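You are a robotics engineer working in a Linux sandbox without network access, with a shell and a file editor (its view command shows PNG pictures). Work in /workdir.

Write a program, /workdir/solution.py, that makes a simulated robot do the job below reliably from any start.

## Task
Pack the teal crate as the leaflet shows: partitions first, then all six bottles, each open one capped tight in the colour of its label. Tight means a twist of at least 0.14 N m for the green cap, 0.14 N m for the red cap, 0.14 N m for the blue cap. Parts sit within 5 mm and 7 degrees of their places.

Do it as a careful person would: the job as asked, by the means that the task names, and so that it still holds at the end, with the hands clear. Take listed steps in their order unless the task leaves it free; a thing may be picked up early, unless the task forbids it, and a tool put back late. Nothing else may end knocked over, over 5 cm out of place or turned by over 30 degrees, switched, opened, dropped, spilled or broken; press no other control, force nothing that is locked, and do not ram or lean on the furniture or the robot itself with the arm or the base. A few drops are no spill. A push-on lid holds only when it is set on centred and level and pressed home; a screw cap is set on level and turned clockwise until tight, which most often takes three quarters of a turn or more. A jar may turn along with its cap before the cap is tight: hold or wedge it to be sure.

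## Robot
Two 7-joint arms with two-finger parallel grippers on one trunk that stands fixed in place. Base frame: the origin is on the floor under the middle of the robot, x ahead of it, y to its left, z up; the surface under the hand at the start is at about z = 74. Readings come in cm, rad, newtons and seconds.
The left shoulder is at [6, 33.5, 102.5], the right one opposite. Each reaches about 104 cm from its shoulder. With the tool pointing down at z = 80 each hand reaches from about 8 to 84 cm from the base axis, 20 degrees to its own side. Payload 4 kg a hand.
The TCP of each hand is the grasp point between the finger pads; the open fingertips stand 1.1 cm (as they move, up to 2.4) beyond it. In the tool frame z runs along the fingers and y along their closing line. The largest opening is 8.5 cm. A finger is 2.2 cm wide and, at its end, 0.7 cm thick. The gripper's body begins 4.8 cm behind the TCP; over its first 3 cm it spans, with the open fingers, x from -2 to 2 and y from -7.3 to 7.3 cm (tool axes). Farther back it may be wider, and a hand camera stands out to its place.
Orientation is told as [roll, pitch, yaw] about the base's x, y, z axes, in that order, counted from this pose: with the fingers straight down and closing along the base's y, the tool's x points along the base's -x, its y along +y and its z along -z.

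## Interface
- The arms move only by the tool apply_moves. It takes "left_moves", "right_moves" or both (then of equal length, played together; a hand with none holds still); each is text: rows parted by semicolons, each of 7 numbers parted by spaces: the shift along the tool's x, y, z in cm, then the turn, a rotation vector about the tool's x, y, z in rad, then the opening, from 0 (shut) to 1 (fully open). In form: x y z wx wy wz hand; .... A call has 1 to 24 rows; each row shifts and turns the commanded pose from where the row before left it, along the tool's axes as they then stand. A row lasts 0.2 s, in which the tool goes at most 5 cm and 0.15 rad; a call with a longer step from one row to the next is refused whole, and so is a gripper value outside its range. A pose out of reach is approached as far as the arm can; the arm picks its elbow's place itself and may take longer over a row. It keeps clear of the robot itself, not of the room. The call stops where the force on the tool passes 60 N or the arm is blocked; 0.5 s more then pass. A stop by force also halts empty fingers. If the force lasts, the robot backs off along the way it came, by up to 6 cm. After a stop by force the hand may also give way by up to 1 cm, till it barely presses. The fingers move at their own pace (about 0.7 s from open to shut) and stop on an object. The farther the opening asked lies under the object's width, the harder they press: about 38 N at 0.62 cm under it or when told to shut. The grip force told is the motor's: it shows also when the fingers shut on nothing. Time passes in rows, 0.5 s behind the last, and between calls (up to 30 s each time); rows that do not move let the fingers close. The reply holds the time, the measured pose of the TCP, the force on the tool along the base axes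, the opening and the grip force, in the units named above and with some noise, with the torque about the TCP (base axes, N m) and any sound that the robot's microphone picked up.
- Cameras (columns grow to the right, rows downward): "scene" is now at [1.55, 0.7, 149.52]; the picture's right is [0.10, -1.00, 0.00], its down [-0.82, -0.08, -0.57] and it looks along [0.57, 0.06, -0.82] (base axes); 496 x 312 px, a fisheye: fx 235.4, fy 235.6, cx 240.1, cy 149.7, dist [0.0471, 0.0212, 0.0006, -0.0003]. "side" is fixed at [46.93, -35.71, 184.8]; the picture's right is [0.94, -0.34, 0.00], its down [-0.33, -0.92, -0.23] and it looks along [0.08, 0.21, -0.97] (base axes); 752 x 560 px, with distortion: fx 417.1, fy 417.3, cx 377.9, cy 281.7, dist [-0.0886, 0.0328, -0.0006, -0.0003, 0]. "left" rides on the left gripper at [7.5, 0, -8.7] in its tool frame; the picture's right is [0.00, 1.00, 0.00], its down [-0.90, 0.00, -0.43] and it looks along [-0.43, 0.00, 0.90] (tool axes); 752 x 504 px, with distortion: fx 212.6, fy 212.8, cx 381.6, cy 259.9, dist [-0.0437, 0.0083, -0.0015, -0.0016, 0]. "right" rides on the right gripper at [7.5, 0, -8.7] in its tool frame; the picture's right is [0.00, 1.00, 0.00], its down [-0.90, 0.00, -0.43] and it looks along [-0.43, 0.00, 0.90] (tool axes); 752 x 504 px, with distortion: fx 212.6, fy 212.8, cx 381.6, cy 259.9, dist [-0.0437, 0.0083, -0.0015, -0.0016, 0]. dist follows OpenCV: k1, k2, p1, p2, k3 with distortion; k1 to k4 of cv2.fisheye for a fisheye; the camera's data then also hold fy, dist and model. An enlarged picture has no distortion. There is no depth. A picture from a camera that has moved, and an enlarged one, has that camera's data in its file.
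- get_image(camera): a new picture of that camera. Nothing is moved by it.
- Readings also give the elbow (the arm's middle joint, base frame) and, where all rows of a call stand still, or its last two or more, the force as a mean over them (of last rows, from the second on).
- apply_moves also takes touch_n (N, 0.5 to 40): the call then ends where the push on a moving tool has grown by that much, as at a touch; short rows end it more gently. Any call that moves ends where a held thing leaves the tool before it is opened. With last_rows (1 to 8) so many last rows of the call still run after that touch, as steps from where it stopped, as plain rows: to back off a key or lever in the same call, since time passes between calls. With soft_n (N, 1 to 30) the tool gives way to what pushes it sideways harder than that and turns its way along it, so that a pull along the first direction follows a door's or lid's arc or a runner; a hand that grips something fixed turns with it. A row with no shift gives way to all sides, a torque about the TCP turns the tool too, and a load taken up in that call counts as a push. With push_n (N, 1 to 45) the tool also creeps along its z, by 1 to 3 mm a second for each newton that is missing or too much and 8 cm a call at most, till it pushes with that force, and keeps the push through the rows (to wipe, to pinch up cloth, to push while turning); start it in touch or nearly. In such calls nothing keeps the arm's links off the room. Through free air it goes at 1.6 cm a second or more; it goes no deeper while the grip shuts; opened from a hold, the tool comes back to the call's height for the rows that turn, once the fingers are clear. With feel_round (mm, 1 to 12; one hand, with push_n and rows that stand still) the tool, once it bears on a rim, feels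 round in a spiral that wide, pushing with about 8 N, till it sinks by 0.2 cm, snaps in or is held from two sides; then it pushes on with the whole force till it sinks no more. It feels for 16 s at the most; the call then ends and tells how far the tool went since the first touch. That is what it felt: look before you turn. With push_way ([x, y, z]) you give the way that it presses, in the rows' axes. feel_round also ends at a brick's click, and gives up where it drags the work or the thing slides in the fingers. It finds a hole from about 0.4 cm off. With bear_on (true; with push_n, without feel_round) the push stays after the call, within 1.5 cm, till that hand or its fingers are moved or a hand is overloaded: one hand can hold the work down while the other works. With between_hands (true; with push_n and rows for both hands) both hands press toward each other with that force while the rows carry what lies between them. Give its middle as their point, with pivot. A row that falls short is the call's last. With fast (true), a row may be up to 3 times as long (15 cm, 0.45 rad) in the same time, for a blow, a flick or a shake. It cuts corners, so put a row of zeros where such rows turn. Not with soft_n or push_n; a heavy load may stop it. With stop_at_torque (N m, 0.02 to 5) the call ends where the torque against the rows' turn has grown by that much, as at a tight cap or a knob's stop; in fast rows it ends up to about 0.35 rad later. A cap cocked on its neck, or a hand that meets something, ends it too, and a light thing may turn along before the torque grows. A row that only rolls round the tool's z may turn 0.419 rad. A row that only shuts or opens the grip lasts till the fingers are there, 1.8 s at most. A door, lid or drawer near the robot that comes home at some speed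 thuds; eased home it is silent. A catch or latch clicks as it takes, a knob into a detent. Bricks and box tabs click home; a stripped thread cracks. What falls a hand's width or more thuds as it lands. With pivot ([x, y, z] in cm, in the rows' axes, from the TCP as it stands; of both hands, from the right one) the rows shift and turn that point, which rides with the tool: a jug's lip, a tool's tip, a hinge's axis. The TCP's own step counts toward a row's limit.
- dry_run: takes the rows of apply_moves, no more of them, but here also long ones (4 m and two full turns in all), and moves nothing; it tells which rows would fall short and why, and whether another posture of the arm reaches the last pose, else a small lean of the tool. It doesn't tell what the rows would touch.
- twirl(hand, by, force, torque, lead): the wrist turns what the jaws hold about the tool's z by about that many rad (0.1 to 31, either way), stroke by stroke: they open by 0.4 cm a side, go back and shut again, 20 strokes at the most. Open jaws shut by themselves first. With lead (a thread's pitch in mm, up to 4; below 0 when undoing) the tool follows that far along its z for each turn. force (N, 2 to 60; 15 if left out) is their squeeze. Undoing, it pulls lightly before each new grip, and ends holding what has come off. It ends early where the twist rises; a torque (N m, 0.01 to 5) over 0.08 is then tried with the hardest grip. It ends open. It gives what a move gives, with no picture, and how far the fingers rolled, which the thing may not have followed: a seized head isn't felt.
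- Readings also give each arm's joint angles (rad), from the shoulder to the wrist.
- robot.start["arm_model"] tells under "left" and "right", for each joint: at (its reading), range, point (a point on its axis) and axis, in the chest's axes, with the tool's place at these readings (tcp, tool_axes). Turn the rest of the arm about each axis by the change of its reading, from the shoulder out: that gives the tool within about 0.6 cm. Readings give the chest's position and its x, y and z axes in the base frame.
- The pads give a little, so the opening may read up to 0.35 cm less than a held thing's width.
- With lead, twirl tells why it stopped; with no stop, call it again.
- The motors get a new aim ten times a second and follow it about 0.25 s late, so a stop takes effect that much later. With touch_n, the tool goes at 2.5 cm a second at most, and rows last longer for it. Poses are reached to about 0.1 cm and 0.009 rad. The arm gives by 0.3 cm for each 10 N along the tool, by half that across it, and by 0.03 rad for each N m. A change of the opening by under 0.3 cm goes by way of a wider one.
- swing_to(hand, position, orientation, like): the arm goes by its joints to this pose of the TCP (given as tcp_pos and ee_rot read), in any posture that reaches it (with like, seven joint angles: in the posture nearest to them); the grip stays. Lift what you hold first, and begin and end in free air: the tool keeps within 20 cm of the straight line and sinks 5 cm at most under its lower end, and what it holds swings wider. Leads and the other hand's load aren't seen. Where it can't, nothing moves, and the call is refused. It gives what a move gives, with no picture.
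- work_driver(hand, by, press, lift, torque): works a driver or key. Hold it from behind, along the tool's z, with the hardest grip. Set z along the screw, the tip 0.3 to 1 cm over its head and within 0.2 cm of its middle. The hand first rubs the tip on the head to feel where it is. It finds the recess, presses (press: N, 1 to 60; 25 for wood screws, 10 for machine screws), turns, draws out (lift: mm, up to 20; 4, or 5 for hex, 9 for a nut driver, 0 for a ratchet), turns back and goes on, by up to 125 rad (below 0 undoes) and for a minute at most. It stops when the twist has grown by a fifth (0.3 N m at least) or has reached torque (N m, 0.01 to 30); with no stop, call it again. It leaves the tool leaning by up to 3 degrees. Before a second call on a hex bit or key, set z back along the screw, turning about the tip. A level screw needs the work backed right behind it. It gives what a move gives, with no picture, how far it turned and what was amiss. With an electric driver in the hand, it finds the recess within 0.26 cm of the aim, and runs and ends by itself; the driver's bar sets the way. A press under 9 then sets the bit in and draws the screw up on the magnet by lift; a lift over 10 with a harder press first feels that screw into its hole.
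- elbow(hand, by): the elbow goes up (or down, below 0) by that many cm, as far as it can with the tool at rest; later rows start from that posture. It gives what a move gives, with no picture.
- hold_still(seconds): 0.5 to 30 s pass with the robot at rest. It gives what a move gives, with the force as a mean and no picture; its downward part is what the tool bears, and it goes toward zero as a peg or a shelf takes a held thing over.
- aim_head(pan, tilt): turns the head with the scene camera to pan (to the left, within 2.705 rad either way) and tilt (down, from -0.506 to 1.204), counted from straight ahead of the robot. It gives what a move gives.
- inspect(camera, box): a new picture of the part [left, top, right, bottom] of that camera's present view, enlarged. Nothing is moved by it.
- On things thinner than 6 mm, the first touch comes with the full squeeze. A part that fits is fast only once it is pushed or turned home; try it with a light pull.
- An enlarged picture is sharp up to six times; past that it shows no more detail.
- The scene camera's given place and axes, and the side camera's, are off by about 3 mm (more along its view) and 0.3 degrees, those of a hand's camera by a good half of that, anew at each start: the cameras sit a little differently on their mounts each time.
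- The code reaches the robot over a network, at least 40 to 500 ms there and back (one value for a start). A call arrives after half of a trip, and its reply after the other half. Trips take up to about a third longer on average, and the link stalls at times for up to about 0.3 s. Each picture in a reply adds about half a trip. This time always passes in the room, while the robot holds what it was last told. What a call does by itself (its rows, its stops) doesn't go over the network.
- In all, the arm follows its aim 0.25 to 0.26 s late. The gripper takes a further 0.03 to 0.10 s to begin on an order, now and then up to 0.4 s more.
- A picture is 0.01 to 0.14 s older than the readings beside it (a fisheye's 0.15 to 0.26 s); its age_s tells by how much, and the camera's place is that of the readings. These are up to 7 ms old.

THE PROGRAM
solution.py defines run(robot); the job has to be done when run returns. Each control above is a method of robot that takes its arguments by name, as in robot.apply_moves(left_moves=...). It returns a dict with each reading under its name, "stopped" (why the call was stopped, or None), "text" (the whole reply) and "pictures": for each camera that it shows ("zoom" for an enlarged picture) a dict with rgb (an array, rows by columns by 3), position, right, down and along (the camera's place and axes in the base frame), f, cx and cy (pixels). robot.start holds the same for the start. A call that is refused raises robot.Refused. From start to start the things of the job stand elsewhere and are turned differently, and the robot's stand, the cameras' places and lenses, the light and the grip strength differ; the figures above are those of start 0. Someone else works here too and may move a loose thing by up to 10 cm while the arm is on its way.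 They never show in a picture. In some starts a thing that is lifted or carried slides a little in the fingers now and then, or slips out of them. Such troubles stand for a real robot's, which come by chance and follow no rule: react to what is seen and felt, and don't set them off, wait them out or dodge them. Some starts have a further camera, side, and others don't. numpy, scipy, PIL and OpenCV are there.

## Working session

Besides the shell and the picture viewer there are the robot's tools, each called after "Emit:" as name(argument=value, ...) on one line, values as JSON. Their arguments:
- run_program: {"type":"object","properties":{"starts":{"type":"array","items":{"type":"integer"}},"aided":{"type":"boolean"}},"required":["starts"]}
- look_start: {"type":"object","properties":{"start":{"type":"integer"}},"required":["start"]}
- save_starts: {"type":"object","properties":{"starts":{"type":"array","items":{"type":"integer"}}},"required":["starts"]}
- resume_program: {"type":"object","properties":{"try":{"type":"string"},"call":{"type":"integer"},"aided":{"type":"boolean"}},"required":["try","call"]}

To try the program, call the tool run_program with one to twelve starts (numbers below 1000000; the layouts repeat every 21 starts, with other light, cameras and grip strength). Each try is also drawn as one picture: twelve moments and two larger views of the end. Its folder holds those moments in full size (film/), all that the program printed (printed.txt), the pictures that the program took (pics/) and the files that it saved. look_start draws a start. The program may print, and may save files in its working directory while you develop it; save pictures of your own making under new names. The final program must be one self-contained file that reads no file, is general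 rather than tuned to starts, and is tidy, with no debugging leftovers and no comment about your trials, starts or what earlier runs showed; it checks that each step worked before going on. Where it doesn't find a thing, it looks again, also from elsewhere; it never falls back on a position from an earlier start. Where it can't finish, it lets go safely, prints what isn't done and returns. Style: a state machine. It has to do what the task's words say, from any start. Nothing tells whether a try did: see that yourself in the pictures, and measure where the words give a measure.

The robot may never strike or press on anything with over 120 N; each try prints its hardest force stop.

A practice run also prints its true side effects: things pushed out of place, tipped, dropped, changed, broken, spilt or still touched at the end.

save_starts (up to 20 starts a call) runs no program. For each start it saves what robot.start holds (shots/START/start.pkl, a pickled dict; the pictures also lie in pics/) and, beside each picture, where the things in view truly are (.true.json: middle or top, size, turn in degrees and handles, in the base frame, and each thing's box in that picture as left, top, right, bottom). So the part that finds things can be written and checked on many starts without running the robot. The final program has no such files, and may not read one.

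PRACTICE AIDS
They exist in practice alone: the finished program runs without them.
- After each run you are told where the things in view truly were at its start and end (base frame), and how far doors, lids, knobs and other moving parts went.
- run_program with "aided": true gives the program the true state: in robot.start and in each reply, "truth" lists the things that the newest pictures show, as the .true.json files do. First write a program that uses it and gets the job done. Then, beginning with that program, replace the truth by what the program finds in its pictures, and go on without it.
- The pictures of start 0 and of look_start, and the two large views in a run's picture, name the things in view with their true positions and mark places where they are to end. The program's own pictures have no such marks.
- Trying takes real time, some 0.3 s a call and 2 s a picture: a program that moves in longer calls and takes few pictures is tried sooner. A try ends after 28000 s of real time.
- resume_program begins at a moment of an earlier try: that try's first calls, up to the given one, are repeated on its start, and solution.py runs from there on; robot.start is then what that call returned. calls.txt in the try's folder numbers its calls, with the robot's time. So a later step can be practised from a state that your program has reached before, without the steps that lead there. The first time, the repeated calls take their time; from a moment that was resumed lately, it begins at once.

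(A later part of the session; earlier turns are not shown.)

```bash
cd /workdir && cat src/2_arm.py src/3_sight.py
```

```text
# -------------------------------------------------------------------------------------------------- arms

class Arm:
    """One arm: its readings, its moves, and a model of its joints to rehearse moves with."""

    TO_TOOL = np.array([-1.0, 1.0, -1.0])       # from the hand's axes to those of the rows
    UPRIGHT = np.array([0.0, 0.5, 0.0, 1.3, 0.0, np.pi - 1.8, 0.0])
    WRIST = 30.95                               # from the TCP to the wrist

    def __init__(self, robot, name, readings):
        self.robot, self.name, self.readings = robot, name, readings
        self.side = 1 if name == "left" else -1
        model = readings["arm_model"][name]
        chest = np.eye(4)
        chest[:3, :3], chest[:3, 3] = np.transpose(readings["chest axes"]), readings["chest position"]
        self.zero, self.limits = np.array(model["at"]), np.array(model["range"])
        self.points = carried(chest, np.array(model["point"]))
        self.axes = np.array(model["axis"]) @ chest[:3, :3].T
        self.axes /= norm(self.axes)[:, None]
        self.end = np.eye(4)
        self.end[:3, :3], self.end[:3, 3] = np.transpose(model["tool_axes"]) * self.TO_TOOL, model["tcp"]
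        self.end = chest @ self.end
        self.shoulder = self.points[1]
        self.aim = self.unwound(self.reading("tcp_pos", "ee_rot"), self.joints)
        self.opening = FULL_OPENING
        self.rest = self.unwound([40.0, 44.0 * self.side, TABLE + 36, 0.0, 0.0, -1.0 * self.side])
        self.rest_joints = self.rehearse(self.rest[None, None])[0][0, 0]

    # Readings

    def reading(self, *names):
        return np.hstack([self.readings[f"{self.name}_{name}"] for name in names])

    @property
    def joints(self):
        return self.reading("joint angles")

    @property
    def width(self):
        return self.reading("grip_width")[0]

    @property
    def pose(self):
        return self.near_aim(self.reading("tcp_pos", "ee_rot"))

    def near_aim(self, pose):
        """The same pose with its yaw within half a turn of the present aim."""
        return np.append(pose[:5], self.aim[5] + wrapped(pose[5] - self.aim[5]))

    def unwound(self, poses, joints=None):
        """The same poses with the yaw that keeps the last joint within its range, or that goes with its angle."""
        poses = np.array(poses, float)
        out = poses[..., :3] - self.shoulder
        middle = np.arctan2(out[..., 1], out[..., 0]) + np.pi - (0 if joints is None else self.side * joints[6])
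        poses[..., 5] = middle + wrapped(poses[..., 5] - middle)
        return poses

    # Model

    def chain(self, joints):
        """For each set of joint angles: the hand's frame, and a point on each joint's axis and its direction."""
        total = np.tile(np.eye(4), (len(joints), 1, 1))
        points, axes = np.empty((2, len(joints), 7, 3))
        for index, (point, axis) in enumerate(zip(self.points, self.axes)):
            points[:, index], axes[:, index] = total[:, :3, :3] @ point + total[:, :3, 3], total[:, :3, :3] @ axis
            step = np.tile(np.eye(4), (len(joints), 1, 1))
            step[:, :3, :3] = Rotation.from_rotvec(np.outer(joints[:, index] - self.zero[index], axis)).as_matrix()
            step[:, :3, 3] = point - step[:, :3, :3] @ point
            total = total @ step
        return total @ self.end, points, axes

    def follow(self, joints, goals):
        """One step of least joint motion towards the goal frames, and how far off they were."""
        hand, points, axes = self.chain(joints)
        jacobian = np.concatenate([np.cross(axes, hand[:, None, :3, 3] - points) / 100, axes], 2)
        turn = Rotation.from_matrix(goals[:, :3, :3] @ np.swapaxes(hand[:, :3, :3], 1, 2)).as_rotvec()
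        error = np.hstack([(goals[:, :3, 3] - hand[:, :3, 3]) / 100, turn])
        weights = np.linalg.solve(np.swapaxes(jacobian, 1, 2) @ jacobian + 3e-5 * np.eye(6), error[..., None])
        return joints + np.clip((jacobian @ weights)[..., 0], -0.5, 0.5), 100 * norm(error)

    def rehearse(self, routes, joints=None):
        """Plays routes of poses through, from the given joint angles or else from an elbow-up posture.

        Returns the joint angles at each pose and each route's strain, infinite where the arm cannot follow.
        """
        count = len(routes)
        from_upright = joints is None
        joints = np.tile(self.UPRIGHT if from_upright else joints, (count, 1))
        last = self.unwound(pose_of(self.chain(joints[:1])[0]), joints[0])
        postures, room = [], np.full((count, 7), np.inf)
        for goal in np.swapaxes(routes, 0, 1):
            way = goal - last
            steps = int(max(norm(way[:, :3]).max() / 7, abs(way[:, 3:]).max() / 0.35)) + 1
            for share in np.append(np.arange(1, steps + 1) / steps, [1, 1]):
                goals = frame(last + share * way)
                joints, miss = self.follow(self.follow(joints, goals)[0], goals)
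                if postures or (not from_upright and share > 0.3) or share == 1:
                    room = np.minimum(room, np.minimum(joints - self.limits[:, 0], self.limits[:, 1] - joints))
            room[miss > 0.1] = 0
            postures.append(joints)
            last = goal
        strain = 12 * (np.maximum(0.5 - room, 0) ** 2).sum(1)
        return np.stack(postures, 1), np.where(room.min(1) > 0.13, strain, np.inf)

    def eased(self, poses, reach=70.5):
        """The poses, tipped outwards about the TCP as far as it takes to bring the wrist within reach."""
        frames = frame(poses)
        out = frames[..., :3, 3] - self.shoulder
        axis = np.cross(out, (0, 0, 1))
        axis /= norm(axis)[..., None]
        for _ in range(40):
            too_far = norm(out + self.WRIST * frames[..., :3, 2]) > reach
            if not too_far.any():
                break
            tip = Rotation.from_rotvec((0.02 * too_far[..., None] * axis).reshape(-1, 3)).as_matrix()
            frames[..., :3, :3] = tip.reshape(frames.shape[:-2] + (3, 3)) @ frames[..., :3, :3]
        result = pose_of(frames)
        result[..., 5] = poses[..., 5] + wrapped(result[..., 5] - poses[..., 5])
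        return result

    # Moves

    def call(self, control, **arguments):
        reply = getattr(self.robot, control)(**arguments)
        self.readings.update(reply)
        return reply

    def move(self, *poses, pace=2.5, spin=0.13, opening=None, **options):
        """Goes through the poses by so many cm and rad a row (pace may be one for each). Tells why it stopped."""
        path = [self.aim]
        for pose, step in zip(poses, np.broadcast_to(pace, len(poses))):
            way = pose - path[-1]
            count = int(max(norm(way[:3]) / step, norm(way[3:]) / spin)) + 1
            path += list(path[-1] + np.outer(np.arange(1, count + 1) / count, way))
        if opening is not None:
            self.opening = opening
        frames = frame(path)
        steps = np.linalg.inv(frames[:-1]) @ frames[1:]
        rows = np.column_stack([steps[:, :3, 3] * self.TO_TOOL,
                                Rotation.from_matrix(steps[:, :3, :3]).as_rotvec() * self.TO_TOOL,
                                np.full(len(steps), self.opening / FULL_OPENING)])
        for first in range(0, len(rows), 24):
            text = ";".join(" ".join(f"{value:.5f}" for value in row) for row in rows[first:first + 24])
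            stopped = self.call("apply_moves", **{f"{self.name}_moves": text}, **options)["stopped"]
            self.aim = path[min(first + 24, len(rows))]
            if stopped:
                self.resync(path[first:first + 25])
                return stopped
        if "push_n" in options or norm((self.pose - self.aim)[:3]) > 0.6:
            self.aim = self.pose
        return None

    def resync(self, path):
        """Takes the measured pose, which lies somewhere on the path, as the aim."""
        self.aim = min(path, key=lambda pose: abs(wrapped(pose[5] - self.pose[5])))
        self.aim = self.pose

    def go(self, *poses, **options):
        """A move through free air that has to arrive."""
        stopped = self.move(*poses, **options)
        if stopped or norm((self.pose - poses[-1])[:3]) > 1.0:
            raise Trouble(f"the {self.name} hand did not get through: {stopped or 'out of reach'}")

    def settle(self, pose, tolerance=0.05):
        """Goes to the pose and takes out what error is left."""
        self.go(pose, pace=1.0)
        for _ in range(3):
            self.wait()
            error = pose - self.pose
            if norm(error[:3]) + 5 * norm(error[3:]) < 2 * tolerance:
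                break
            self.move(self.aim + 0.8 * error)
            self.aim = np.array(pose)

    def grip(self, opening):
        return self.move(self.aim, opening=opening)

    def wait(self, seconds=0.5):
        self.call("hold_still", seconds=seconds)

    def swing(self, pose, joints):
        """Goes by the joints into the given posture."""
        try:
            self.call("swing_to", hand=self.name, position=pose[:3].tolist(),
                      orientation=wrapped(pose[3:]).tolist(), like=joints.tolist())
        except self.robot.Refused as refusal:
            raise Trouble(f"the {self.name} arm cannot swing there: {refusal}")
        self.aim = self.unwound(pose, self.joints)
        if norm((self.pose - self.aim)[:3]) > 1.0:
            self.aim = self.unwound(self.pose, self.joints)
            raise Trouble(f"the {self.name} arm did not end its swing")


# ------------------------------------------------------------------------------------------------- sight

# Hue and its tolerance in degrees, then the ranges of saturation and brightness, with the table as white.
COLOURS = {
    "teal": (176, 17, (0.25, 2), (0.1, 2)),
    "green": (129, 20, (0.25, 2), (0.2, 2)),
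    "blue": (220, 20, (0.25, 2), (0.2, 2)),
    "red": (0, 10, (0.4, 2), (0.35, 2)),
    "yellow": (51, 12, (0.4, 2), (0.5, 2)),
    "white": (0, 180, (-1, 0.14), (0.75, 3)),
    "black": (0, 180, (-1, 0.14), (-1, 0.48)),
    "dark red": (2, 9, (0.27, 0.65), (0.35, 1.1)),
    "brown": (19, 10, (0.17, 0.48), (0.3, 0.8)),
    "orange": (16, 7, (0.35, 2), (0.55, 2)),
    "cream": (52, 25, (0.07, 0.22), (0.6, 1.5)),
    "gold": (44, 8, (0.3, 0.75), (0.55, 2)),
    "wood": (31, 9, (0.25, 0.55), (0.2, 1.5)),
    "tan": (34, 11, (0.12, 0.27), (0.55, 1.5)),
}


def shades(rgb):
    """Colours as two parts of chroma and a brightness."""
    red, green, blue = np.moveaxis(rgb, -1, 0)
    return red - (green + blue) / 2, 0.866 * (green - blue), np.maximum(np.maximum(red, green), blue)


def likeness(rgb, colour):
    """From 0 to 1: how well the colours match the named one."""
    def within(value, span, soft):
        return np.clip(np.minimum(value - span[0], span[1] - value) / soft + 0.7, 0, 1)

    hue, tolerance, saturation, brightness = COLOURS[colour]
    reddish, yellowish, bright = shades(rgb)
    off_hue = abs(wrapped(np.arctan2(yellowish, reddish) - np.radians(hue)))
    return (within(np.degrees(off_hue), (-180, tolerance + 2), 8) * within(bright, brightness, 0.15)
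            * within(np.hypot(reddish, yellowish) / (bright + 0.1), saturation, 0.06))


def camera_frame(data):
    result = np.eye(4)
    result[:3] = np.column_stack([data["right"], data["down"], data["along"], data["position"]])
    return result


class Picture:
    """An enlarged picture with its camera, and a map of how high the things reach that are in the way."""

    def __init__(self, data, correction):
        self.camera = camera_frame(data) @ correction
        self.focal, self.middle = data["f"], np.array([data["cx"], data["cy"]])
        self.rgb = np.float32(data["rgb"])
        self.size = np.array(self.rgb.shape[1::-1])
        self.robot_cover = self.cover = np.zeros(self.rgb.shape[:2], np.float32)
        self.maps = {}

    def depth(self, points):
        return (points - self.camera[:3, 3]) @ self.camera[:3, 2]

    def project(self, points):
        local = (points - self.camera[:3, 3]) @ self.camera[:3, :3]
        return local[..., :2] / np.maximum(local[..., 2:], 1) * self.focal + self.middle

    def read(self, image, points):
        """The image's values where the points show, and whether they do show."""
        pixels = np.rint(self.project(points)).astype(int)
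        inside = np.clip(pixels, 3, self.size - 4)
        column, row = np.moveaxis(inside, -1, 0)
        return image[row, column], (inside == pixels).all(-1) & (self.cover[row, column] < points[..., 2] + 0.45)

    def covered(self, solids):
        """The map of the robot's cover with that of the given convex solids added."""
        cover = np.zeros_like(self.cover)
        for corners in sorted(solids, key=lambda corners: corners[:, 2].max()):
            if self.depth(corners).max() > 1:
                hull = cv2.convexHull(np.int32(np.clip(self.project(corners), -3e4, 3e4)))
                cv2.fillConvexPoly(cover, hull, corners[:, 2].max())
        return np.maximum(cv2.dilate(cover, np.ones((7, 7))), self.robot_cover)

    def table_colour(self):
        """The colour of the bare table, or None if too little of it shows."""
        colours, shown = self.read(self.rgb, grid(np.arange(42, 86, 0.7), np.arange(-54, 48, 0.7), [TABLE]))
        bright = colours.mean(1)
        grey = shown & (np.ptp(colours, axis=1) < 0.22 * bright) & (bright > 70)
        if grey.sum() < 25:
            return None
        return np.median(colours[grey & (bright >= np.percentile(bright[grey], 40))], 0)

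    def colour_map(self, colour):
        if colour not in self.maps:
            self.maps[colour] = cv2.blur(likeness(self.rgb, colour), (3, 3))
        return self.maps[colour]

    def contour(self, pieces, place):
        """Points on the outlines that show of the pieces, the way out in the picture, and the colours either side."""
        pieces = sorted(pieces, key=lambda piece: norm(carried(place, piece.corners).mean(0) - self.camera[:3, 3]))
        polygons = []
        for piece in pieces:
            pixels = self.project(carried(place, piece.corners))
            order = cv2.convexHull(np.float32(pixels), returnPoints=False)[:, 0]
            sides = np.roll(pixels[order], -1, 0) - pixels[order]
            outwards = sides[:, ::-1] * (1, -1) / (norm(sides)[:, None] + 1e-9)
            polygons.append((piece.corners[order], norm(sides), outwards, (outwards * pixels[order]).sum(1)))
        found, names = [], np.array([piece.colour for piece in pieces])
        plain = len(set(names)) == 1
        for index, (corners, lengths, outwards, _) in enumerate(polygons):
            counts = np.clip(lengths // 4, 8 if len(lengths) == 4 else 1, 40).astype(int)
            side = np.repeat(np.arange(len(counts)), counts)
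            share = np.concatenate([(np.arange(count) + 0.5) / count for count in counts])[:, None]
            points = corners[side] * (1 - share) + np.roll(corners, -1, 0)[side] * share
            shown = self.read(self.cover, carried(place, points))[1]
            beside = self.project(carried(place, points)) + 0.5 * outwards[side]
            within = np.array([(beside @ normals.T < limits).all(1) for _, _, normals, limits in polygons])
            within[index] = False
            shown &= ~within[:None if plain else index].any(0)
            colours = np.where(within.any(0), names[within.argmax(0)], "")
            colours = np.column_stack([np.full(len(side), names[index]), colours])
            found.append((points[shown], outwards[side][shown], colours[shown]))
        return [np.concatenate(part) for part in zip(*found)]

    def edges(self, pixels, outwards, colours, reach):
        """Along a line across each outline point: how far out each step in colour lies, and how well it fits."""
        offsets = np.arange(-reach - 5.0, reach + 6)
        lines = pixels[:, None] + offsets[:, None] * outwards[:, None]
        rgb = np.mean([cv2.remap(self.rgb, np.float32(lines + shift * outwards[:, None, ::-1] * (1, -1)), None,
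                                 cv2.INTER_LINEAR, borderMode=cv2.BORDER_REPLICATE) for shift in (-1.5, 0, 1.5)], 0)
        reddish, yellowish, bright = shades(rgb)
        slopes = ndimage.gaussian_filter1d([reddish, yellowish, 0.7 * rgb.mean(2)], 1.0, axis=2, order=1)
        step = np.linalg.norm(slopes, axis=0)
        before, after = np.roll(step, 1, 1), np.roll(step, -1, 1)
        peak = (step > before) & (step >= after) & (abs(offsets) <= reach)
        like = np.zeros_like(step)
        for sign, names in zip((1, -1), colours.T):
            for colour in set(names) - {""}:
                like[names == colour] += sign * likeness(rgb[names == colour], colour)
        like = ndimage.uniform_filter1d(like, 3, axis=1)
        leaves = np.clip(np.roll(like, 3, 1) - np.roll(like, -3, 1), 0, 1)
        contrast = (step / (bright + 0.2)) ** 2
        return (offsets + peak * (after - before) / (2 * (2 * step - before - after) + 1e-9),
                peak * contrast / (contrast + 0.02 ** 2) * (0.3 + 0.7 * leaves))


def colour_scores(pieces, frames, pictures):
    """From 0 to 1 for each frame: how well the pictures show the pieces' colours there."""
    scores = []
    for piece in pieces:
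        points = carried(frames, piece.spots)
        matches, count = np.zeros((2, len(frames)))
        for picture in pictures:
            like, shown = picture.read(picture.colour_map(piece.colour), points)
            if piece.facing is not None:
                ray = picture.camera[:3, 3] - points
                shown &= (piece.facing @ np.swapaxes(frames[:, :3, :3], 1, 2) * ray).sum(2) > 0.15 * norm(ray)
            matches, count = matches + (like * shown).sum(1), count + shown.sum(1)
        scores.append((matches + 0.2) / (count + 0.6 + 0.05 * len(piece.spots)))
    return np.mean(scores, 0)


@dataclass
class Fit:
    change: np.ndarray
    error: np.ndarray           # of each part of the change
    quality: float              # from 0 to 1: how much of the outline lies on fitting edges
    points: int


def align(pieces, pictures, place, spread):
    """Lays the pieces' outlines on the pictures' edges.

    place(change, picture) gives the pieces' frame after a change, whose parts may be off by the given spread.
    """
    spread = np.array(spread, float)
    free = np.diag(spread)[spread > 0]
    amounts, fit = np.zeros(len(free)), Fit(0 * spread, spread, 0.0, 0)
    for share in (1.0, 0.15):
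        lines = []
        for picture in pictures:
            now = place(amounts @ free, picture)
            points, outwards, colours = picture.contour(pieces, now)
            if len(points):
                pixels = picture.project(carried(now, points))
                moved = [picture.project(carried(place(amounts @ free + step / 100, picture), points)) for step in free]
                lines.append((picture, pixels, outwards, colours, 100 * ((moved - pixels) * outwards).sum(2).T))
        if not lines:
            break
        slopes = np.vstack([line[-1] for line in lines])
        reach = int(np.clip(2 * share * norm(slopes).max(), 4, 70))
        offsets, strength = map(np.vstack, zip(*[line[0].edges(*line[1:4], reach) for line in lines]))
        width = max(reach / 12, 1.0)
        step = best_guess(slopes, strength, width) if share == 1 else 0 * amounts
        for sigma in np.geomspace(width + 1, 1.0, 6):
            match = strength * np.exp(-0.5 * ((offsets - (slopes @ step)[:, None]) / sigma) ** 2)
            weights = match / (match.sum(1, keepdims=True) + 0.3) / 4
            certainty = (slopes.T * weights.sum(1)) @ slopes + np.eye(len(free))
            step = np.linalg.solve(certainty, slopes.T @ (weights * offsets).sum(1) - amounts)
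        amounts = amounts + step
        fit = Fit(amounts @ free, np.sqrt(np.diag(np.linalg.inv(certainty))) @ free, match.max(1).mean(), len(slopes))
    return fit


def best_guess(slopes, strength, width):
    """Out of many changes, the one that brings most outline points onto edges."""
    table = ndimage.gaussian_filter1d(ndimage.maximum_filter1d(strength, int(2 * width) | 1, axis=1), width, axis=1)
    guesses = np.random.default_rng(0).normal(size=(1500, slopes.shape[1])) * np.linspace(0, 1.2, 1500)[:, None] ** 0.5
    columns = np.clip(np.rint(slopes @ guesses.T).astype(int) + table.shape[1] // 2, 0, table.shape[1] - 1)
    return guesses[(np.take_along_axis(table, columns, 1).sum(0) - 0.3 * norm(guesses) ** 2).argmax()]


@dataclass
class Sighting:
    frame: np.ndarray
    colour: float               # from 0 to 1: how well the colours fit
    fit: Fit

    @property
    def score(self):
        return self.colour * self.fit.quality


def sight(pieces, pictures, frames, spread, pivot=None):
    """Where the pieces fit the pictures best, within the given spread of one of the frames."""
    noise = np.random.default_rng(0).normal(size=(2, 300, 6)) * spread
    for changes in (noise[0], noise[1] / 2):
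        best = frames[np.argsort(-colour_scores(pieces, frames, pictures))[:15]]
        frames = np.vstack([best, nudged(best[np.arange(len(changes)) % len(best)], changes, pivot)])
    scores, sightings = colour_scores(pieces, frames, pictures), []
    while len(sightings) < 3 and scores.max() > 0:
        start = frames[scores.argmax()]
        fit = align(pieces, pictures, lambda change, _: nudged(start, change, pivot), spread)
        found = nudged(start, fit.change, pivot)
        sightings.append(Sighting(found, colour_scores(pieces, found[None], pictures)[0], fit))
        scores[norm(frames[:, :3, 3] - start[:3, 3]) < max(spread)] = 0
    return max(sightings, key=lambda sighting: sighting.score)
```

```bash
cd /workdir && cat src/4_plan.py
```

```text
# ---------------------------------------------------------------------------------------------- planning

YAWS = np.arange(24) * TURN / 24
WIDE = {"plate": 2.6, "bottle": 6.0, "cap": 5.4}        # opening with which a thing is approached
SLACK = 0.75                                            # how much wider than a thing the fingers let go of it
SHOULDER_WIDTH, SHOULDER_HEIGHT = 3.45, 11.14           # where a bottle is held against the twist of its cap


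def holds_of(thing):
    """Ways to hold a thing, as frames of the hand in the thing's frame, and what speaks against each."""
    tips = fingertips(thing.width)
    if thing.kind == "plate":
        offsets = (0.0,) if thing.length > 3 * PITCH - 1 else (-PITCH / 2, PITCH / 2)
        offset, lean = grid(offsets, np.radians((0, -15, 15, -28, 28, -40, 40))).T
        pinch = at(x=offset, z=PLATE_HEIGHT - 1.4 + 1.2 * lean ** 2, pitch=-lean)
    elif thing.kind == "bottle":
        lean = np.radians((0, 10, 18, 26, 34, 42, 50))
        pinch = at(z=12.9 + 0.9 * lean, pitch=-lean)
    else:
        lean = np.radians((0, -8, 8, -16, 16, -24, 24, -32))
        pinch = at(z=0.3 + 1.1 * np.sin(abs(lean)) + 0.8 * np.cos(lean), pitch=-lean)
    return pinch @ at(z=tips - 0.8), 4 * lean ** 2 + 0.5 * abs(lean)


def stands_of(thing, base, may_tip):
    """The frames that are as good as the given one for the thing, and what speaks against each."""
    if thing.kind != "plate":
        return at(*base[:3, 3], yaw=YAWS), np.zeros(len(YAWS))
    yaw, tip = grid((0, np.pi), (0, -0.05, 0.05, -0.1, 0.1, -0.15, 0.15, -0.2, 0.2) if may_tip else [0]).T
    return base @ at(z=0.7, roll=tip, yaw=yaw) @ at(z=-0.7), 60 * tip ** 2 + 80 * np.maximum(abs(tip) - 0.1, 0)


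def crowding(poses, opening, obstacles):
    gaps = clearance(poses, opening, obstacles)
    return np.where(gaps > 0, 4 * np.maximum(1 - gaps, 0) ** 2, np.inf)


def descents(arm, thing, stands, holds, rise):
    """For each stand and hold: the hand's pose high above the stand, a given rise above it, and at it."""
    low = arm.unwound(pose_of(stands @ holds).reshape(-1, 6))
    near = low.copy()
    near[:, :3] += rise * np.broadcast_to(stands, (stands @ holds).shape)[..., :3, 2].reshape(-1, 3)
    high = lifted(low, CLEAR - stands[..., 2, 3].mean())
    return np.stack([high if thing.kind == "bottle" else arm.eased(high), near, low], 1)


def rate_descents(arm, routes, opening, obstacles, joints=None):
    postures, cost = arm.rehearse(routes, joints)
    possible = np.isfinite(cost)
    if possible.any():
        cost[possible] += crowding(routes[possible, -1], opening, obstacles)
    return postures, cost


def pick_routes(arm, thing, stands, holds):
    routes = descents(arm, thing, stands, holds, rise=4.2)
    if thing.kind == "plate":
        routes[:, 1] = arm.eased(routes[:, 1], reach=72.0)
    return routes


def place_routes(arm, thing, seats, holds):
    return descents(arm, thing, seats, holds, rise=entry_height(thing) + 0.6)


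def entry_height(thing):
    """How far above its seat a thing comes into the crate or onto its bottle."""
    return 14.0 - CAP_HOME if thing.kind == "cap" else CRATE_RIM - CRATE_FLOOR


def strokes(yaws, cost, limit=3.0):
    """For poses round a cap: how many steps a hand can turn clockwise from each, and their mean cost."""
    order = np.argsort(yaws)
    steps, total = np.zeros(len(yaws), int), np.array(cost)
    for before, index in zip(order, order[1:]):
        if max(cost[before], cost[index]) < cost.min() + limit:
            steps[index], total[index] = steps[before] + 1, total[before] + cost[index]
    return steps, total / (steps + 1)


def rate_places(arm, thing, routes, obstacles, joints=None):
    """The cost of each route to a seat, for one hold; a cap also needs room to be turned."""
    cost = rate_descents(arm, routes, thing.width + SLACK, obstacles, joints)[1]
    if thing.kind == "cap":
        for part in np.split(np.arange(len(routes)), len(routes) // len(YAWS)):
            steps, mean = strokes(routes[part, -1, 5], cost[part])
            cost[part] = np.where(steps >= 3, mean + 8 / np.maximum(steps, 1), np.inf)
    return cost


@dataclass
class Transfer:
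    cost: float
    arm: Arm
    hold: np.ndarray            # the hand in the frame of the thing
    route: np.ndarray           # poses high above the thing, just above it, and round it
    joints: np.ndarray          # the posture at the first of them


def plan_transfer(arms, thing, seat, obstacles):
    """The best hand and grasp to bring a thing from where it is to the seat, or None."""
    holds, hold_cost = holds_of(thing)
    stands, stand_cost = stands_of(thing, thing.frame, may_tip=True)
    seats = stands_of(thing, seat, may_tip=False)[0]
    plans = []
    for arm in arms:
        picks = pick_routes(arm, thing, stands[None], holds[:, None])
        pick_cost = rate_descents(arm, picks, WIDE[thing.kind], obstacles)[1].reshape(len(holds), -1) + stand_cost
        if np.isinf(pick_cost).all():
            continue
        places = place_routes(arm, thing, seats[None], holds[:, None])
        place_cost = rate_places(arm, thing, places, obstacles).reshape(len(holds), -1)
        picks, places = picks.reshape(len(holds), -1, 3, 6), places.reshape(len(holds), -1, 3, 6)
        total = (hold_cost[:, None, None] + pick_cost[:, :, None] + place_cost[:, None]
                 + 0.08 * abs(picks[:, :, None, 2, 5] - places[:, None, :, 2, 5]))
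        hold, stand, place = np.unravel_index(np.argsort(total, axis=None)[:60], total.shape)
        postures, strain = arm.rehearse(np.hstack([picks[hold, stand][:, (0, 1, 2, 1, 0)], places[hold, place]]))
        cost = total[hold, stand, place] + strain
        best = cost.argmin()
        plans.append(Transfer(cost[best], arm, holds[hold[best]], picks[hold[best], stand[best]], postures[best, 0]))
    return min((plan for plan in plans if np.isfinite(plan.cost)), key=lambda plan: plan.cost, default=None)


def plan_delivery(arm, thing, hold, seat, obstacles):
    """The best route, from where the arm is now, to set the thing in its hand on the seat."""
    routes = place_routes(arm, thing, stands_of(thing, seat, may_tip=False)[0], hold)
    cost = rate_places(arm, thing, routes, obstacles, arm.joints) + 0.08 * abs(routes[:, 2, 5] - arm.aim[5])
    return routes[cost.argmin()] if np.isfinite(cost.min()) else None


def about_axis(pose, point, angles):
    """The pose turned by each of the angles about the upright axis through the point."""
    angles = np.asarray(angles, float)
    result = pose_of(at(*point, yaw=angles) @ at(*-np.asarray(point)) @ frame(pose))
    result[..., 5] = pose[5] + angles
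    return result


def links(arm, joints):
    """Points along the arm from its shoulder to its gripper, for each set of joint angles."""
    points = arm.chain(joints.reshape(-1, 7))[1][:, (1, 3, 5, 6)]
    points = [points[:, :-1] + share * np.diff(points, axis=1) for share in np.linspace(0, 1, 6)]
    return np.concatenate(points, 1).reshape(joints.shape[:-1] + (-1, 3))


def closeness(candidates, other):
    """What speaks against each set of link points for being near those of the other arm."""
    apart = norm(candidates[:, :, None] - other).min((1, 2))
    return np.where(apart > 12, 0.1 * np.maximum(17 - apart, 0) ** 2, np.inf)


@dataclass
class Tightening:
    cost: float
    holder: Arm
    holder_route: np.ndarray    # poses high beside the bottle, beside it, and round its shoulder
    holder_joints: np.ndarray
    turner: Arm
    turner_route: np.ndarray    # poses high above the cap, just above it, and round it where a stroke begins
    turner_joints: np.ndarray
    stroke: float


def side_routes(arm, foot, outwards):
    """Routes that take a bottle in the crate by its shoulder from outside, and what speaks against each."""
    skew, lean, upturned = grid((0, -0.2, 0.2, -0.5, 0.5, -0.85, 0.85, -1.2, 1.2), np.radians((82, 75)), (0, 1)).T
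    heading = np.arctan2(-outwards[1], -outwards[0]) + skew
    back = -4.5 * np.column_stack([np.cos(heading), np.sin(heading), np.zeros((len(heading), 4))])
    low = arm.unwound(pose_of(at(*foot[:2], foot[2] + SHOULDER_HEIGHT, pitch=lean * (2 * upturned - 1),
                                 yaw=heading + np.pi * upturned) @ at(z=1.8)))
    high = lifted(low + back, 11)
    high[:, 4] *= 0.6
    from_behind = 20 * np.maximum(-np.cos(heading) - 0.2, 0)
    return np.stack([high, low + back, low], 1), abs(skew) + upturned + from_behind


def plan_tightening(arms, cap, foot, outwards, obstacles):
    """The best way for one hand to hold the bottle at the foot from the side while the other turns its cap."""
    holds, hold_cost = holds_of(cap)
    plans = []
    for holder, turner in itertools.permutations(arms):
        sides, side_cost = side_routes(holder, foot, outwards)
        side_postures, strain = rate_descents(holder, sides, SHOULDER_WIDTH + 1.0, obstacles)
        side_links = links(holder, side_postures)
        side_cost += strain + closeness(side_links.reshape(len(sides), -1, 3), links(turner, turner.rest_joints))
        tops = pick_routes(turner, cap, at(*foot[:2], foot[2] + CAP_HOME + 0.2, yaw=YAWS)[None], holds[:, None])
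        top_postures, top_cost = rate_descents(turner, tops, cap.width + SLACK, obstacles)
        top_cost += np.repeat(hold_cost, len(YAWS))
        possible = np.isfinite(top_cost)
        for side in np.argsort(side_cost)[:4]:
            if np.isinf(side_cost[side]) or not possible.any():
                break
            hand = carried(frame(sides[side, 2]), hand_skin(SHOULDER_WIDTH))
            cost = top_cost + closeness(links(turner, top_postures[:, 2]), side_links[side, 2])
            cost[possible] += crowding(tops[possible, 2], cap.width + SLACK, hand)
            for part, steps in itertools.product(np.split(np.arange(len(tops)), len(holds)), (2, 3, 4)):
                order = part[np.argsort(tops[part, 2, 5])]
                worst = np.lib.stride_tricks.sliding_window_view(cost[order], steps + 1).max(1)
                top = order[worst.argmin() + steps]
                plans.append(Tightening(side_cost[side] + worst.min() + 3 / steps,
                                        holder, sides[side], side_postures[side, 0],
                                        turner, tops[top], top_postures[top, 0], steps * YAWS[1]))
    return min((plan for plan in plans if np.isfinite(plan.cost)), key=lambda plan: plan.cost, default=None)
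```

```bash
cd /workdir && cat src/5_job.py dev/aided_eyes.py
```

```text
# --------------------------------------------------------------------------------------------------- job

TRIES = 5                       # for each part
SNUG = 0.25                     # N m: the twist at which a cap counts as tight, with a margin over the 0.14 asked for


def shifted(route, arm, before, after):
    """The route moved along with a thing whose frame has changed."""
    result = pose_of(after @ np.linalg.inv(before) @ frame(route))
    result[..., 5] = route[..., 5] + wrapped(result[..., 5] - route[..., 5])
    return result


def distance(before, after):
    """How far a thing has moved, with a turn counted at 8 cm from its middle."""
    return norm(after[:3, 3] - before[:3, 3]) + 8 * norm(after[:3, 0] - before[:3, 0])


class Packer:
    """The state machine: each state is a method that does one step, checks it and returns the next state."""

    def __init__(self, robot):
        self.robot = robot
        readings = dict(robot.start)
        self.arms = [Arm(robot, name, readings) for name in ("left", "right")]
        self.crate, self.holder = Thing("crate", "crate", "teal"), Thing("partition holder", "holder", "wood")
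        self.parts = parts_list()
        self.things = [self.crate, self.holder] + self.parts
        self.eyes = Eyes(robot, self.arms, self.things)
        self.thing = self.arm = self.hold = self.route = self.plan = None

    def run(self):
        state = self.survey
        while state:
            try:
                state = state()
            except (Trouble, self.robot.Refused) as trouble:
                print(f"{self.thing.name if self.thing else 'Start'}: {trouble}")
                state = self.recover

    # Helpers

    def obstacles(self, *but):
        return np.vstack([thing.skin() for thing in self.things if thing.frame is not None and thing not in but])

    def other(self, arm):
        return self.arms[arm is self.arms[0]]

    def park(self, arm):
        if norm(arm.aim - arm.rest) > 0.1:
            arm.swing(arm.rest, arm.rest_joints)

    def seat(self):
        """Where the present thing belongs."""
        if self.thing.kind == "cap":
            return at(*self.thing.bottle.position) @ at(z=CAP_HOME)
        return self.crate.frame @ self.thing.seat

    def held_frame(self):
        return frame(self.arm.pose) @ np.linalg.inv(self.hold)

    def holding(self):
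        return abs(self.arm.width - self.thing.width) < (0.2 if self.thing.kind == "plate" else 0.35)

    def look_at_crate(self, arm):
        """Finds the crate anew, and with it all that is packed."""
        before = self.crate.frame
        if not self.eyes.locate(arm, self.crate):
            raise Trouble("the crate is not where it was")
        self.shift_packed(before)

    def shift_packed(self, before):
        for part in self.parts:
            if part.packed:
                part.frame = self.crate.frame @ np.linalg.inv(before) @ part.frame

    # States

    def survey(self):
        """Finds all things from above the table."""
        pictures = []
        for arm in self.arms:
            for x, y in ((56, 12), (50, 40)):
                pose = arm.unwound([x, y * arm.side, TABLE + 38, 0, 0, -0.3 * arm.side])
                arm.swing(pose, arm.rehearse(pose[None, None])[0][0, 0])
                pictures.append(self.eyes.overview(arm, grid((36, 92), y * arm.side + np.array([-32, 32]), [TABLE + 5])))
            self.park(arm)
        self.eyes.search(pictures)
        return self.calibrate

    def calibrate(self):
        """Learns how each hand's camera sits on its mount, from views of the crate from several sides."""
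        for arm in self.arms:
            pictures = []
            yaws = arm.unwound(np.array([[*self.crate.position, 0, 0, 0]]))[0]
            out = self.crate.position - arm.shoulder
            heading = np.arctan2(out[1], out[0])
            for turn, height, reach in ((0.6, 21, -1), (2.2, 25, -2), (4.1, 21, 3), (5.6, 28, 2)):
                pose = np.append(self.crate.position + (0, 0, height), (0, 0, heading + turn))
                pose[:2] += reach * np.array([np.cos(pose[5]), np.sin(pose[5])]) - 3 * out[:2] / norm(out[:2])
                pose = arm.eased(pose)
                if pictures:
                    arm.go(pose, pace=4)
                else:
                    arm.swing(pose, arm.rehearse(pose[None, None])[0][0, 0])
                pictures.append(self.eyes.close_up(arm, self.crate))
            self.eyes.calibrate(arm, pictures, self.crate)
            self.park(arm)
        return self.choose_side

    def choose_side(self):
        """The crate is alike both ways round: the open bottles go to the side where the hands can tighten them."""
        def cost(crate_frame):
            model = [Thing("crate", "crate", "teal", frame=crate_frame)] + parts_list()
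            for part in model[1:]:
                part.frame, part.capped = crate_frame @ part.seat, True
            plans = [plan_tightening(self.arms, cap, cap.bottle.position, -crate_frame[:3, 1], np.vstack(
                [part.skin() for part in model if part.kind != "cap" and part is not cap.bottle]))
                for cap in model if cap.kind == "cap"]
            return sum(plan.cost if plan else 100 for plan in plans)

        sides = [side for side in (self.crate.frame, self.crate.frame @ at(yaw=np.pi)) if side[0, 1] > -0.5]
        self.crate.frame = min(sides, key=cost) if len(sides) > 1 else sides[0]
        return self.choose_part

    def choose_part(self):
        """Takes the parts in the leaflet's order, and then the caps that are still to be tightened."""
        for part in self.parts:
            if not part.packed:
                self.thing = part
                return self.approach
        for part in self.parts:
            if part.kind == "cap" and not part.tight:
                self.thing = part
                return self.hold_bottle
        return self.inspect_work

    def approach(self):
        """Brings a hand high over the thing and looks whether it is still there."""
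        thing = self.thing
        plan = plan_transfer(self.arms, thing, self.seat(), self.obstacles(thing, thing.bottle))
        if plan is None:
            raise Trouble("no hand can bring it to its place")
        self.arm, self.hold, before = plan.arm, plan.hold, thing.frame
        self.park(self.other(self.arm))
        self.arm.swing(plan.route[0], plan.joints)
        self.arm.grip(WIDE[thing.kind])
        if not self.eyes.locate(self.arm, thing):
            raise Trouble("it is not where it was")
        if distance(before, thing.frame) > 2:
            return self.approach
        self.route = shifted(plan.route, self.arm, before, thing.frame)
        return self.grasp

    def grasp(self):
        """Looks once more from just above the thing, then goes down round it and shuts the fingers."""
        arm, thing, before = self.arm, self.thing, self.thing.frame
        arm.go(self.route[1])
        if not self.eyes.locate(arm, thing):
            raise Trouble("it is not where it was")
        if distance(before, thing.frame) > 1:
            arm.go(self.route[0])
            return self.approach
        self.route = shifted(self.route, arm, before, thing.frame)
        arm.go(self.route[1])
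        if arm.move(self.route[2], pace=0.35, touch_n=4):
            raise Trouble("the fingers met something on the way down")
        arm.settle(self.route[2])
        arm.grip(0)
        if not self.holding():
            raise Trouble(f"the fingers shut to {arm.width} cm")
        return self.lift

    def lift(self):
        arm = self.arm
        self.eyes.in_hand(arm, self.thing, self.hold, "gripped")
        arm.go((self.route[2] + self.route[1]) / 2, self.route[1], self.route[0], pace=(0.5, 1.0, 2.0))
        if not self.holding():
            raise Trouble("it slipped out of the fingers")
        self.eyes.in_hand(arm, self.thing, self.hold, "lifted")
        return self.carry

    def carry(self):
        """Brings the thing high over its place and looks whether the crate is still there."""
        arm, thing, before = self.arm, self.thing, self.crate.frame
        self.route = plan_delivery(arm, thing, self.hold, self.seat(), self.obstacles(thing, thing.bottle))
        if self.route is None:
            raise Trouble("the hand cannot bring it to its place")
        arm.go(self.route[0], pace=2.5)
        if not self.holding():
            raise Trouble("it slipped out of the fingers")
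        seat = self.seat()
        self.look_at_crate(arm)
        if distance(before, self.crate.frame) > 1:
            return self.carry
        self.route = shifted(self.route, arm, seat, self.seat())
        return self.line_up

    def line_up(self):
        arm, thing = self.arm, self.thing
        if thing.kind == "cap":
            look = lifted(self.route[1], 2.0)
            look[:2] += 2.5 * np.array([np.cos(look[5]), np.sin(look[5])])
            arm.go(arm.eased(look))
            seat = self.seat()
            self.eyes.locate(arm, thing.bottle)
            self.route = shifted(self.route, arm, seat, self.seat())
        if thing.kind != "bottle":
            arm.go(self.route[1], pace=1.5)
        hold = self.eyes.in_hand(arm, thing, self.hold, "entry")
        seat = self.seat()
        if thing.kind == "plate":
            self.look_at_crate(arm)
        goal = frame(self.route[2]) @ np.linalg.inv(self.hold)
        low = arm.near_aim(pose_of(self.seat() @ np.linalg.inv(seat) @ goal @ hold))
        self.hold = hold
        self.route = np.array([self.route[0], lifted(low, entry_height(thing) + 0.6), low])
        return self.insert

    def insert(self):
        """Lowers the thing by feel and checks how deep it went."""
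        arm, thing = self.arm, self.thing
        high, entry, low = self.route
        if thing.kind == "bottle":
            arm.settle(np.array([*entry[:2], arm.aim[2], *entry[3:]]))
            if arm.move(entry, pace=1.0, touch_n=4):
                raise Trouble("it met something above the crate")
        arm.settle(entry)
        if thing.kind == "cap":
            touched = arm.move(lifted(low, -0.2), pace=0.12, touch_n=2.5)
        else:
            touched = (arm.move(lifted(entry, -1.8), pace=0.1, touch_n=2.5)
                       or arm.move(lifted(low, 0.5), lifted(low, -0.5), pace=(0.4, 0.12), touch_n=3))
        short = arm.pose[2] - low[2]
        print("short", round(short, 2), touched)
        if not touched or short > (0.7 if thing.kind == "cap" else 1.0):
            raise Trouble(f"it stopped {short:.1f} cm above its seat")
        return self.screw if thing.kind == "cap" else self.release

    def screw(self):
        """Turns the cap down its thread, stroke by stroke, until the bottle turns along."""
        arm, cap = self.arm, self.thing
        axis, start = self.held_frame()[:3, 3], arm.pose
        obstacles = self.obstacles(cap, cap.bottle)
        reach = []
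        for way in (1, -1):
            arc = about_axis(start, axis, way * YAWS[1:] / 1.0)
            routes = np.array([np.vstack([arc[:count], np.tile(arc[count - 1], (len(arc) - count, 1))])
                               for count in range(1, len(arc) + 1)])
            cost = rate_descents(arm, routes, cap.width + SLACK, obstacles, arm.joints)[1]
            reach.append(way * YAWS[1] * np.cumprod(cost < 5).sum())
        first, last = reach
        print("arc", reach)
        turned, angle, sunk = 0.0, 0.0, 0.0
        while True:
            down = -frame(start)[2, :3] * arm.TO_TOOL
            end = max(last, angle - (2.3 * TURN - turned))
            arc = np.linspace(angle, end, int((angle - end) / 0.13) + 2)[1:]
            stopped = arm.move(*about_axis(arm.aim, axis, arc - angle), spin=0.14, push_n=8, push_way=down.tolist())
            sunk = start[2] - arm.pose[2]
            turned += angle - end
            print("turned", round(turned / TURN, 2), "sunk", round(sunk, 2), stopped, arm.reading("ft_force", "torque"),
                  (arm.pose - about_axis(start, axis, end)).round(2))
            if turned > 2.29 * TURN:
                break
            arm.grip(cap.width + SLACK)
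            arm.aim = arm.pose
            arc = np.linspace(end, first, int((first - end) / 0.13) + 2)
            arm.go(*about_axis(lifted(start, -min(sunk, 0.3)), axis, arc), spin=0.14)
            arm.grip(0)
            angle = first
        return self.release

    def release(self):
        """Lets go, goes up and looks whether the thing is in its place."""
        arm, thing = self.arm, self.thing
        thing.frame = self.held_frame()
        if thing.kind != "plate":
            thing.frame = at(*thing.position)
        arm.grip(thing.width + SLACK)
        arm.aim = arm.pose
        arm.go(lifted(arm.aim, 3), arm.eased(lifted(arm.aim, max(CLEAR + 6 - arm.aim[2], 5))), pace=(0.8, 2.5))
        thing.packed = True
        if thing.bottle:
            thing.bottle.capped = True
        arm.grip(FULL_OPENING)
        self.eyes.check(arm, thing)
        return self.choose_part

    def hold_bottle(self):
        """One hand takes the bottle by its shoulder, so that it cannot turn along with its cap."""
        cap = self.thing
        before = cap.bottle.frame
        plan = self.plan = plan_tightening(self.arms, cap, cap.bottle.position, -self.crate.frame[:3, 1],
                                           self.obstacles(cap, cap.bottle))
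        if plan is None:
            raise Trouble("the hands cannot both reach it")
        arm = self.arm = plan.holder
        self.park(plan.turner)
        arm.swing(plan.holder_route[0], plan.holder_joints)
        arm.grip(SHOULDER_WIDTH + 1.0)
        self.eyes.locate(arm, cap.bottle)
        plan.holder_route = shifted(plan.holder_route, arm, before, cap.bottle.frame)
        plan.turner_route = shifted(plan.turner_route, arm, before, cap.bottle.frame)
        arm.go(plan.holder_route[1], pace=1.5, spin=0.08)
        arm.settle(plan.holder_route[1])
        if arm.move(plan.holder_route[2], pace=0.3, touch_n=4):
            raise Trouble("the holding hand met something")
        arm.settle(plan.holder_route[2])
        arm.grip(0)
        print("holder width", arm.width, arm.reading("ft_force", "torque"))
        return self.tighten

    def tighten(self):
        """The other hand turns the cap in small steps until the twist tells that it is tight."""
        cap, plan = self.thing, self.plan
        arm, before = plan.turner, cap.bottle.frame
        arm.swing(plan.turner_route[0], plan.turner_joints)
        arm.grip(cap.width + 1.0)
        self.eyes.locate(arm, cap.bottle)
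        high, near, low = shifted(plan.turner_route, arm, before, cap.bottle.frame)
        axis = cap.bottle.position
        arm.settle(near)
        if arm.move(low, pace=0.3, touch_n=4):
            raise Trouble("the turning hand met something")
        for stroke in range(3):
            arm.settle(low)
            arm.wait()
            bias = arm.reading("torque")[2]
            arm.grip(cap.width - 0.38)
            steps = about_axis(low, axis, -np.arange(0.1, plan.stroke, 0.1))
            high_count = 0
            for step in steps:
                arm.move(step)
                arm.wait()
                twist = arm.reading("torque")[2] - bias
                print("  twist", round(twist, 2), arm.reading("ft_force", "grip_width", "gripper_force"),
                      plan.holder.reading("torque")[2])
                high_count = high_count + 1 if twist > SNUG else 0
                if high_count == 2:
                    cap.tight = True
                    break
            arm.grip(cap.width + SLACK)
            if cap.tight:
                break
            arm.go(low)
        arm.go(lifted(arm.aim, 3), arm.eased(lifted(arm.aim, 10)), pace=(0.8, 2.5))
        self.park(arm)
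        plan.holder.grip(SHOULDER_WIDTH + 1.0)
        plan.holder.go(plan.holder_route[1], plan.holder_route[0], pace=(0.8, 1.5), spin=0.08)
        if not cap.tight:
            raise Trouble("it does not get tight")
        return self.choose_part

    def recover(self):
        arm, thing = self.arm, self.thing
        print("RECOVER", arm.pose, arm.width, arm.readings["time_s"])
        self.eyes.shoot(arm, self.eyes.around(thing, 8), "trouble", thing)
        print("   ", self.eyes.match(thing))
        thing.failures.append(1)
        if len(thing.failures) > 2 or self.holding() or thing.packed:
            return None
        arm.aim = arm.pose
        arm.grip(thing.width + 1.5)
        arm.go(arm.eased(lifted(arm.aim, max(CLEAR + 10 - arm.aim[2], 0))))
        self.eyes.locate(arm, thing)
        if self.eyes.match(thing)["tilt"] > 10:
            return None
        return self.choose_part

    def inspect_work(self):
        for arm in self.arms:
            self.park(arm)
        self.eyes.check(self.arms[0], self.crate)
        return None


def run(robot):
    Packer(robot).run()

import pickle, time
np.set_printoptions(precision=2, suppress=True, linewidth=160)
TRUE_NAME = {"crate": "refill crate", "first short partition": "short partition", "second short partition": "short partition"}
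def true_frame(t):
    return at(*t["centre"][:2], t["centre"][2] - t["size"][2] / 2, yaw=np.radians(t["yaw"]))
class Eyes:
    def __init__(self, robot, arms, things):
        self.robot, self.arms, self.things, self.log, self.seen = robot, arms, things, [], []
        self.wide = {a.name: robot.start["pictures"][a.name] for a in arms}
        self.mount = {a.name: np.linalg.inv(frame(a.pose)) @ self.camera(self.wide[a.name]) for a in arms}
        self.note(robot.start["truth"])
    def note(self, truth):
        names = {t["name"] for t in truth}
        keep = [t for t in self.seen if t["name"] not in names or (t["name"] == "short partition" and sum(u["name"] == "short partition" for u in truth) < 2 and all(norm(np.subtract(t["centre"], u["centre"])) > 3 for u in truth if u["name"] == t["name"]))]
        self.seen = keep + list(truth)
    def camera(self, p):
        F = np.eye(4); F[:3] = np.column_stack([p["right"], p["down"], p["along"], p["position"]]); return F
    def shoot(self, arm, points, tag, thing=None, hold=None):
        w = self.wide[arm.name]
        local = carried(np.linalg.inv(frame(arm.pose) @ self.mount[arm.name]), points)
        xy = local[:, :2] / np.maximum(local[:, 2:], 2); r2 = np.minimum((xy ** 2).sum(1, keepdims=True), 4)
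        uv = xy * (1 + w["dist"][0] * r2 + w["dist"][1] * r2 ** 2) * w["f"] + (w["cx"], w["cy"])
        lo, hi = np.clip(uv.min(0), 0, (700, 450)), np.clip(uv.max(0), 50, (751, 503))
        r = self.robot.inspect(camera=arm.name, box=[int(v) for v in (*lo, *hi)])
        p = dict(r["pictures"]["zoom"]); truth = r.get("truth")
        if not truth: truth = self.robot.get_image(camera=arm.name)["truth"]; print("no truth in zoom")
        self.note(truth)
        p["rgb"] = cv2.imencode(".png", p["rgb"])[1]
        self.log.append(dict(pic=p, arm=arm.name, hand=arm.pose, width=arm.width, tag=tag, name=thing and thing.name, hold=hold, truth=truth, seen=list(self.seen),
                             belief={t.name: (t.frame, t.packed, t.capped) for t in self.things}, time=arm.readings["time_s"]))
        pickle.dump(self.log[-1], open("log.pkl", "ab"))
        return truth
    def around(self, thing, margin, base=None):
        half = {"crate": (9.5, 5.7), "holder": (8.5, 5.5), "plate": (thing.length / 2, 0.2)}.get(thing.kind, (2.3, 2.3))
        return carried(thing.frame if base is None else base, grid((-half[0] - margin, half[0] + margin), (-half[1] - margin, half[1] + margin), (0, thing.height)))
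    def overview(self, arm, points): return self.shoot(arm, points, "survey")
    def close_up(self, arm, thing): return self.shoot(arm, self.around(thing, 1.5), "calib", thing)
    def calibrate(self, arm, pictures, crate): pass
    def match(self, thing, near=None):
        c = [t for t in self.seen if t["name"] == TRUE_NAME.get(thing.name, thing.name)]
        near = thing.position if near is None else near
        return min(c, key=lambda t: norm(np.subtract(t["centre"], near)))
    def set(self, thing, t):
        F = true_frame(t)
        if thing.kind in ("bottle", "cap"): F = at(*F[:3, 3])
        elif thing.frame is not None and F[:3, 0] @ thing.frame[:3, 0] < 0: F = F @ at(yaw=np.pi)
        if thing.frame is not None and distance(thing.frame, F) > 0.3: print("MOVED", thing.name, pose_of(thing.frame), pose_of(F), t["tilt"])
        thing.frame = F
    def search(self, pictures):
        shorts = sorted([t for t in self.seen if t["name"] == "short partition"], key=lambda t: t["centre"][0])
        for thing in self.things:
            self.set(thing, shorts.pop(0) if "short" in thing.name else self.match(thing, np.zeros(3)))
    def locate(self, arm, thing):
        self.shoot(arm, self.around(thing, 2.0 if thing.kind == "crate" or thing.packed else 4.0), "locate", thing)
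        self.set(thing, self.match(thing)); return True
    def in_hand(self, arm, thing, hold, tag):
        base = frame(arm.pose) @ np.linalg.inv(hold)
        self.shoot(arm, self.around(thing, 1.0, base), tag, thing, hold)
        if tag == "entry" and thing.kind == "plate":
            self.shoot(self.arms[arm is self.arms[0]], self.around(thing, 2.0, base), "other", thing, hold)
        centre = carried(base, np.array([[0, 0, thing.height / 2 - 0.15 * (thing.kind == "bottle" and not thing.capped)]]))[0]
        t = self.match(thing, centre); d = np.array(t["centre"]) - centre
        print("  in hand", tag, thing.name, d @ base[:3, :3], "tilt", t["tilt"], "expected", round(np.degrees(np.arccos(min(base[2, 2], 1))), 1), "w", arm.width, "t", arm.readings["time_s"])
        if tag == "entry" and norm(d) > 0.12: return at(*(-d @ base[:3, :3])) @ hold
        return hold
    def check(self, arm, thing):
        self.shoot(arm, self.around(self.things[0], 1.0), "check", thing)
        t = self.match(thing); c = carried(np.linalg.inv(true_frame(self.match(self.things[0]))), np.array([t["centre"]]))[0]
        print("PLACED", thing.name, arm.name, c, "tilt", t["tilt"], "t", arm.readings["time_s"], "real", round(time.time() - T0))
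T0 = time.time()
```

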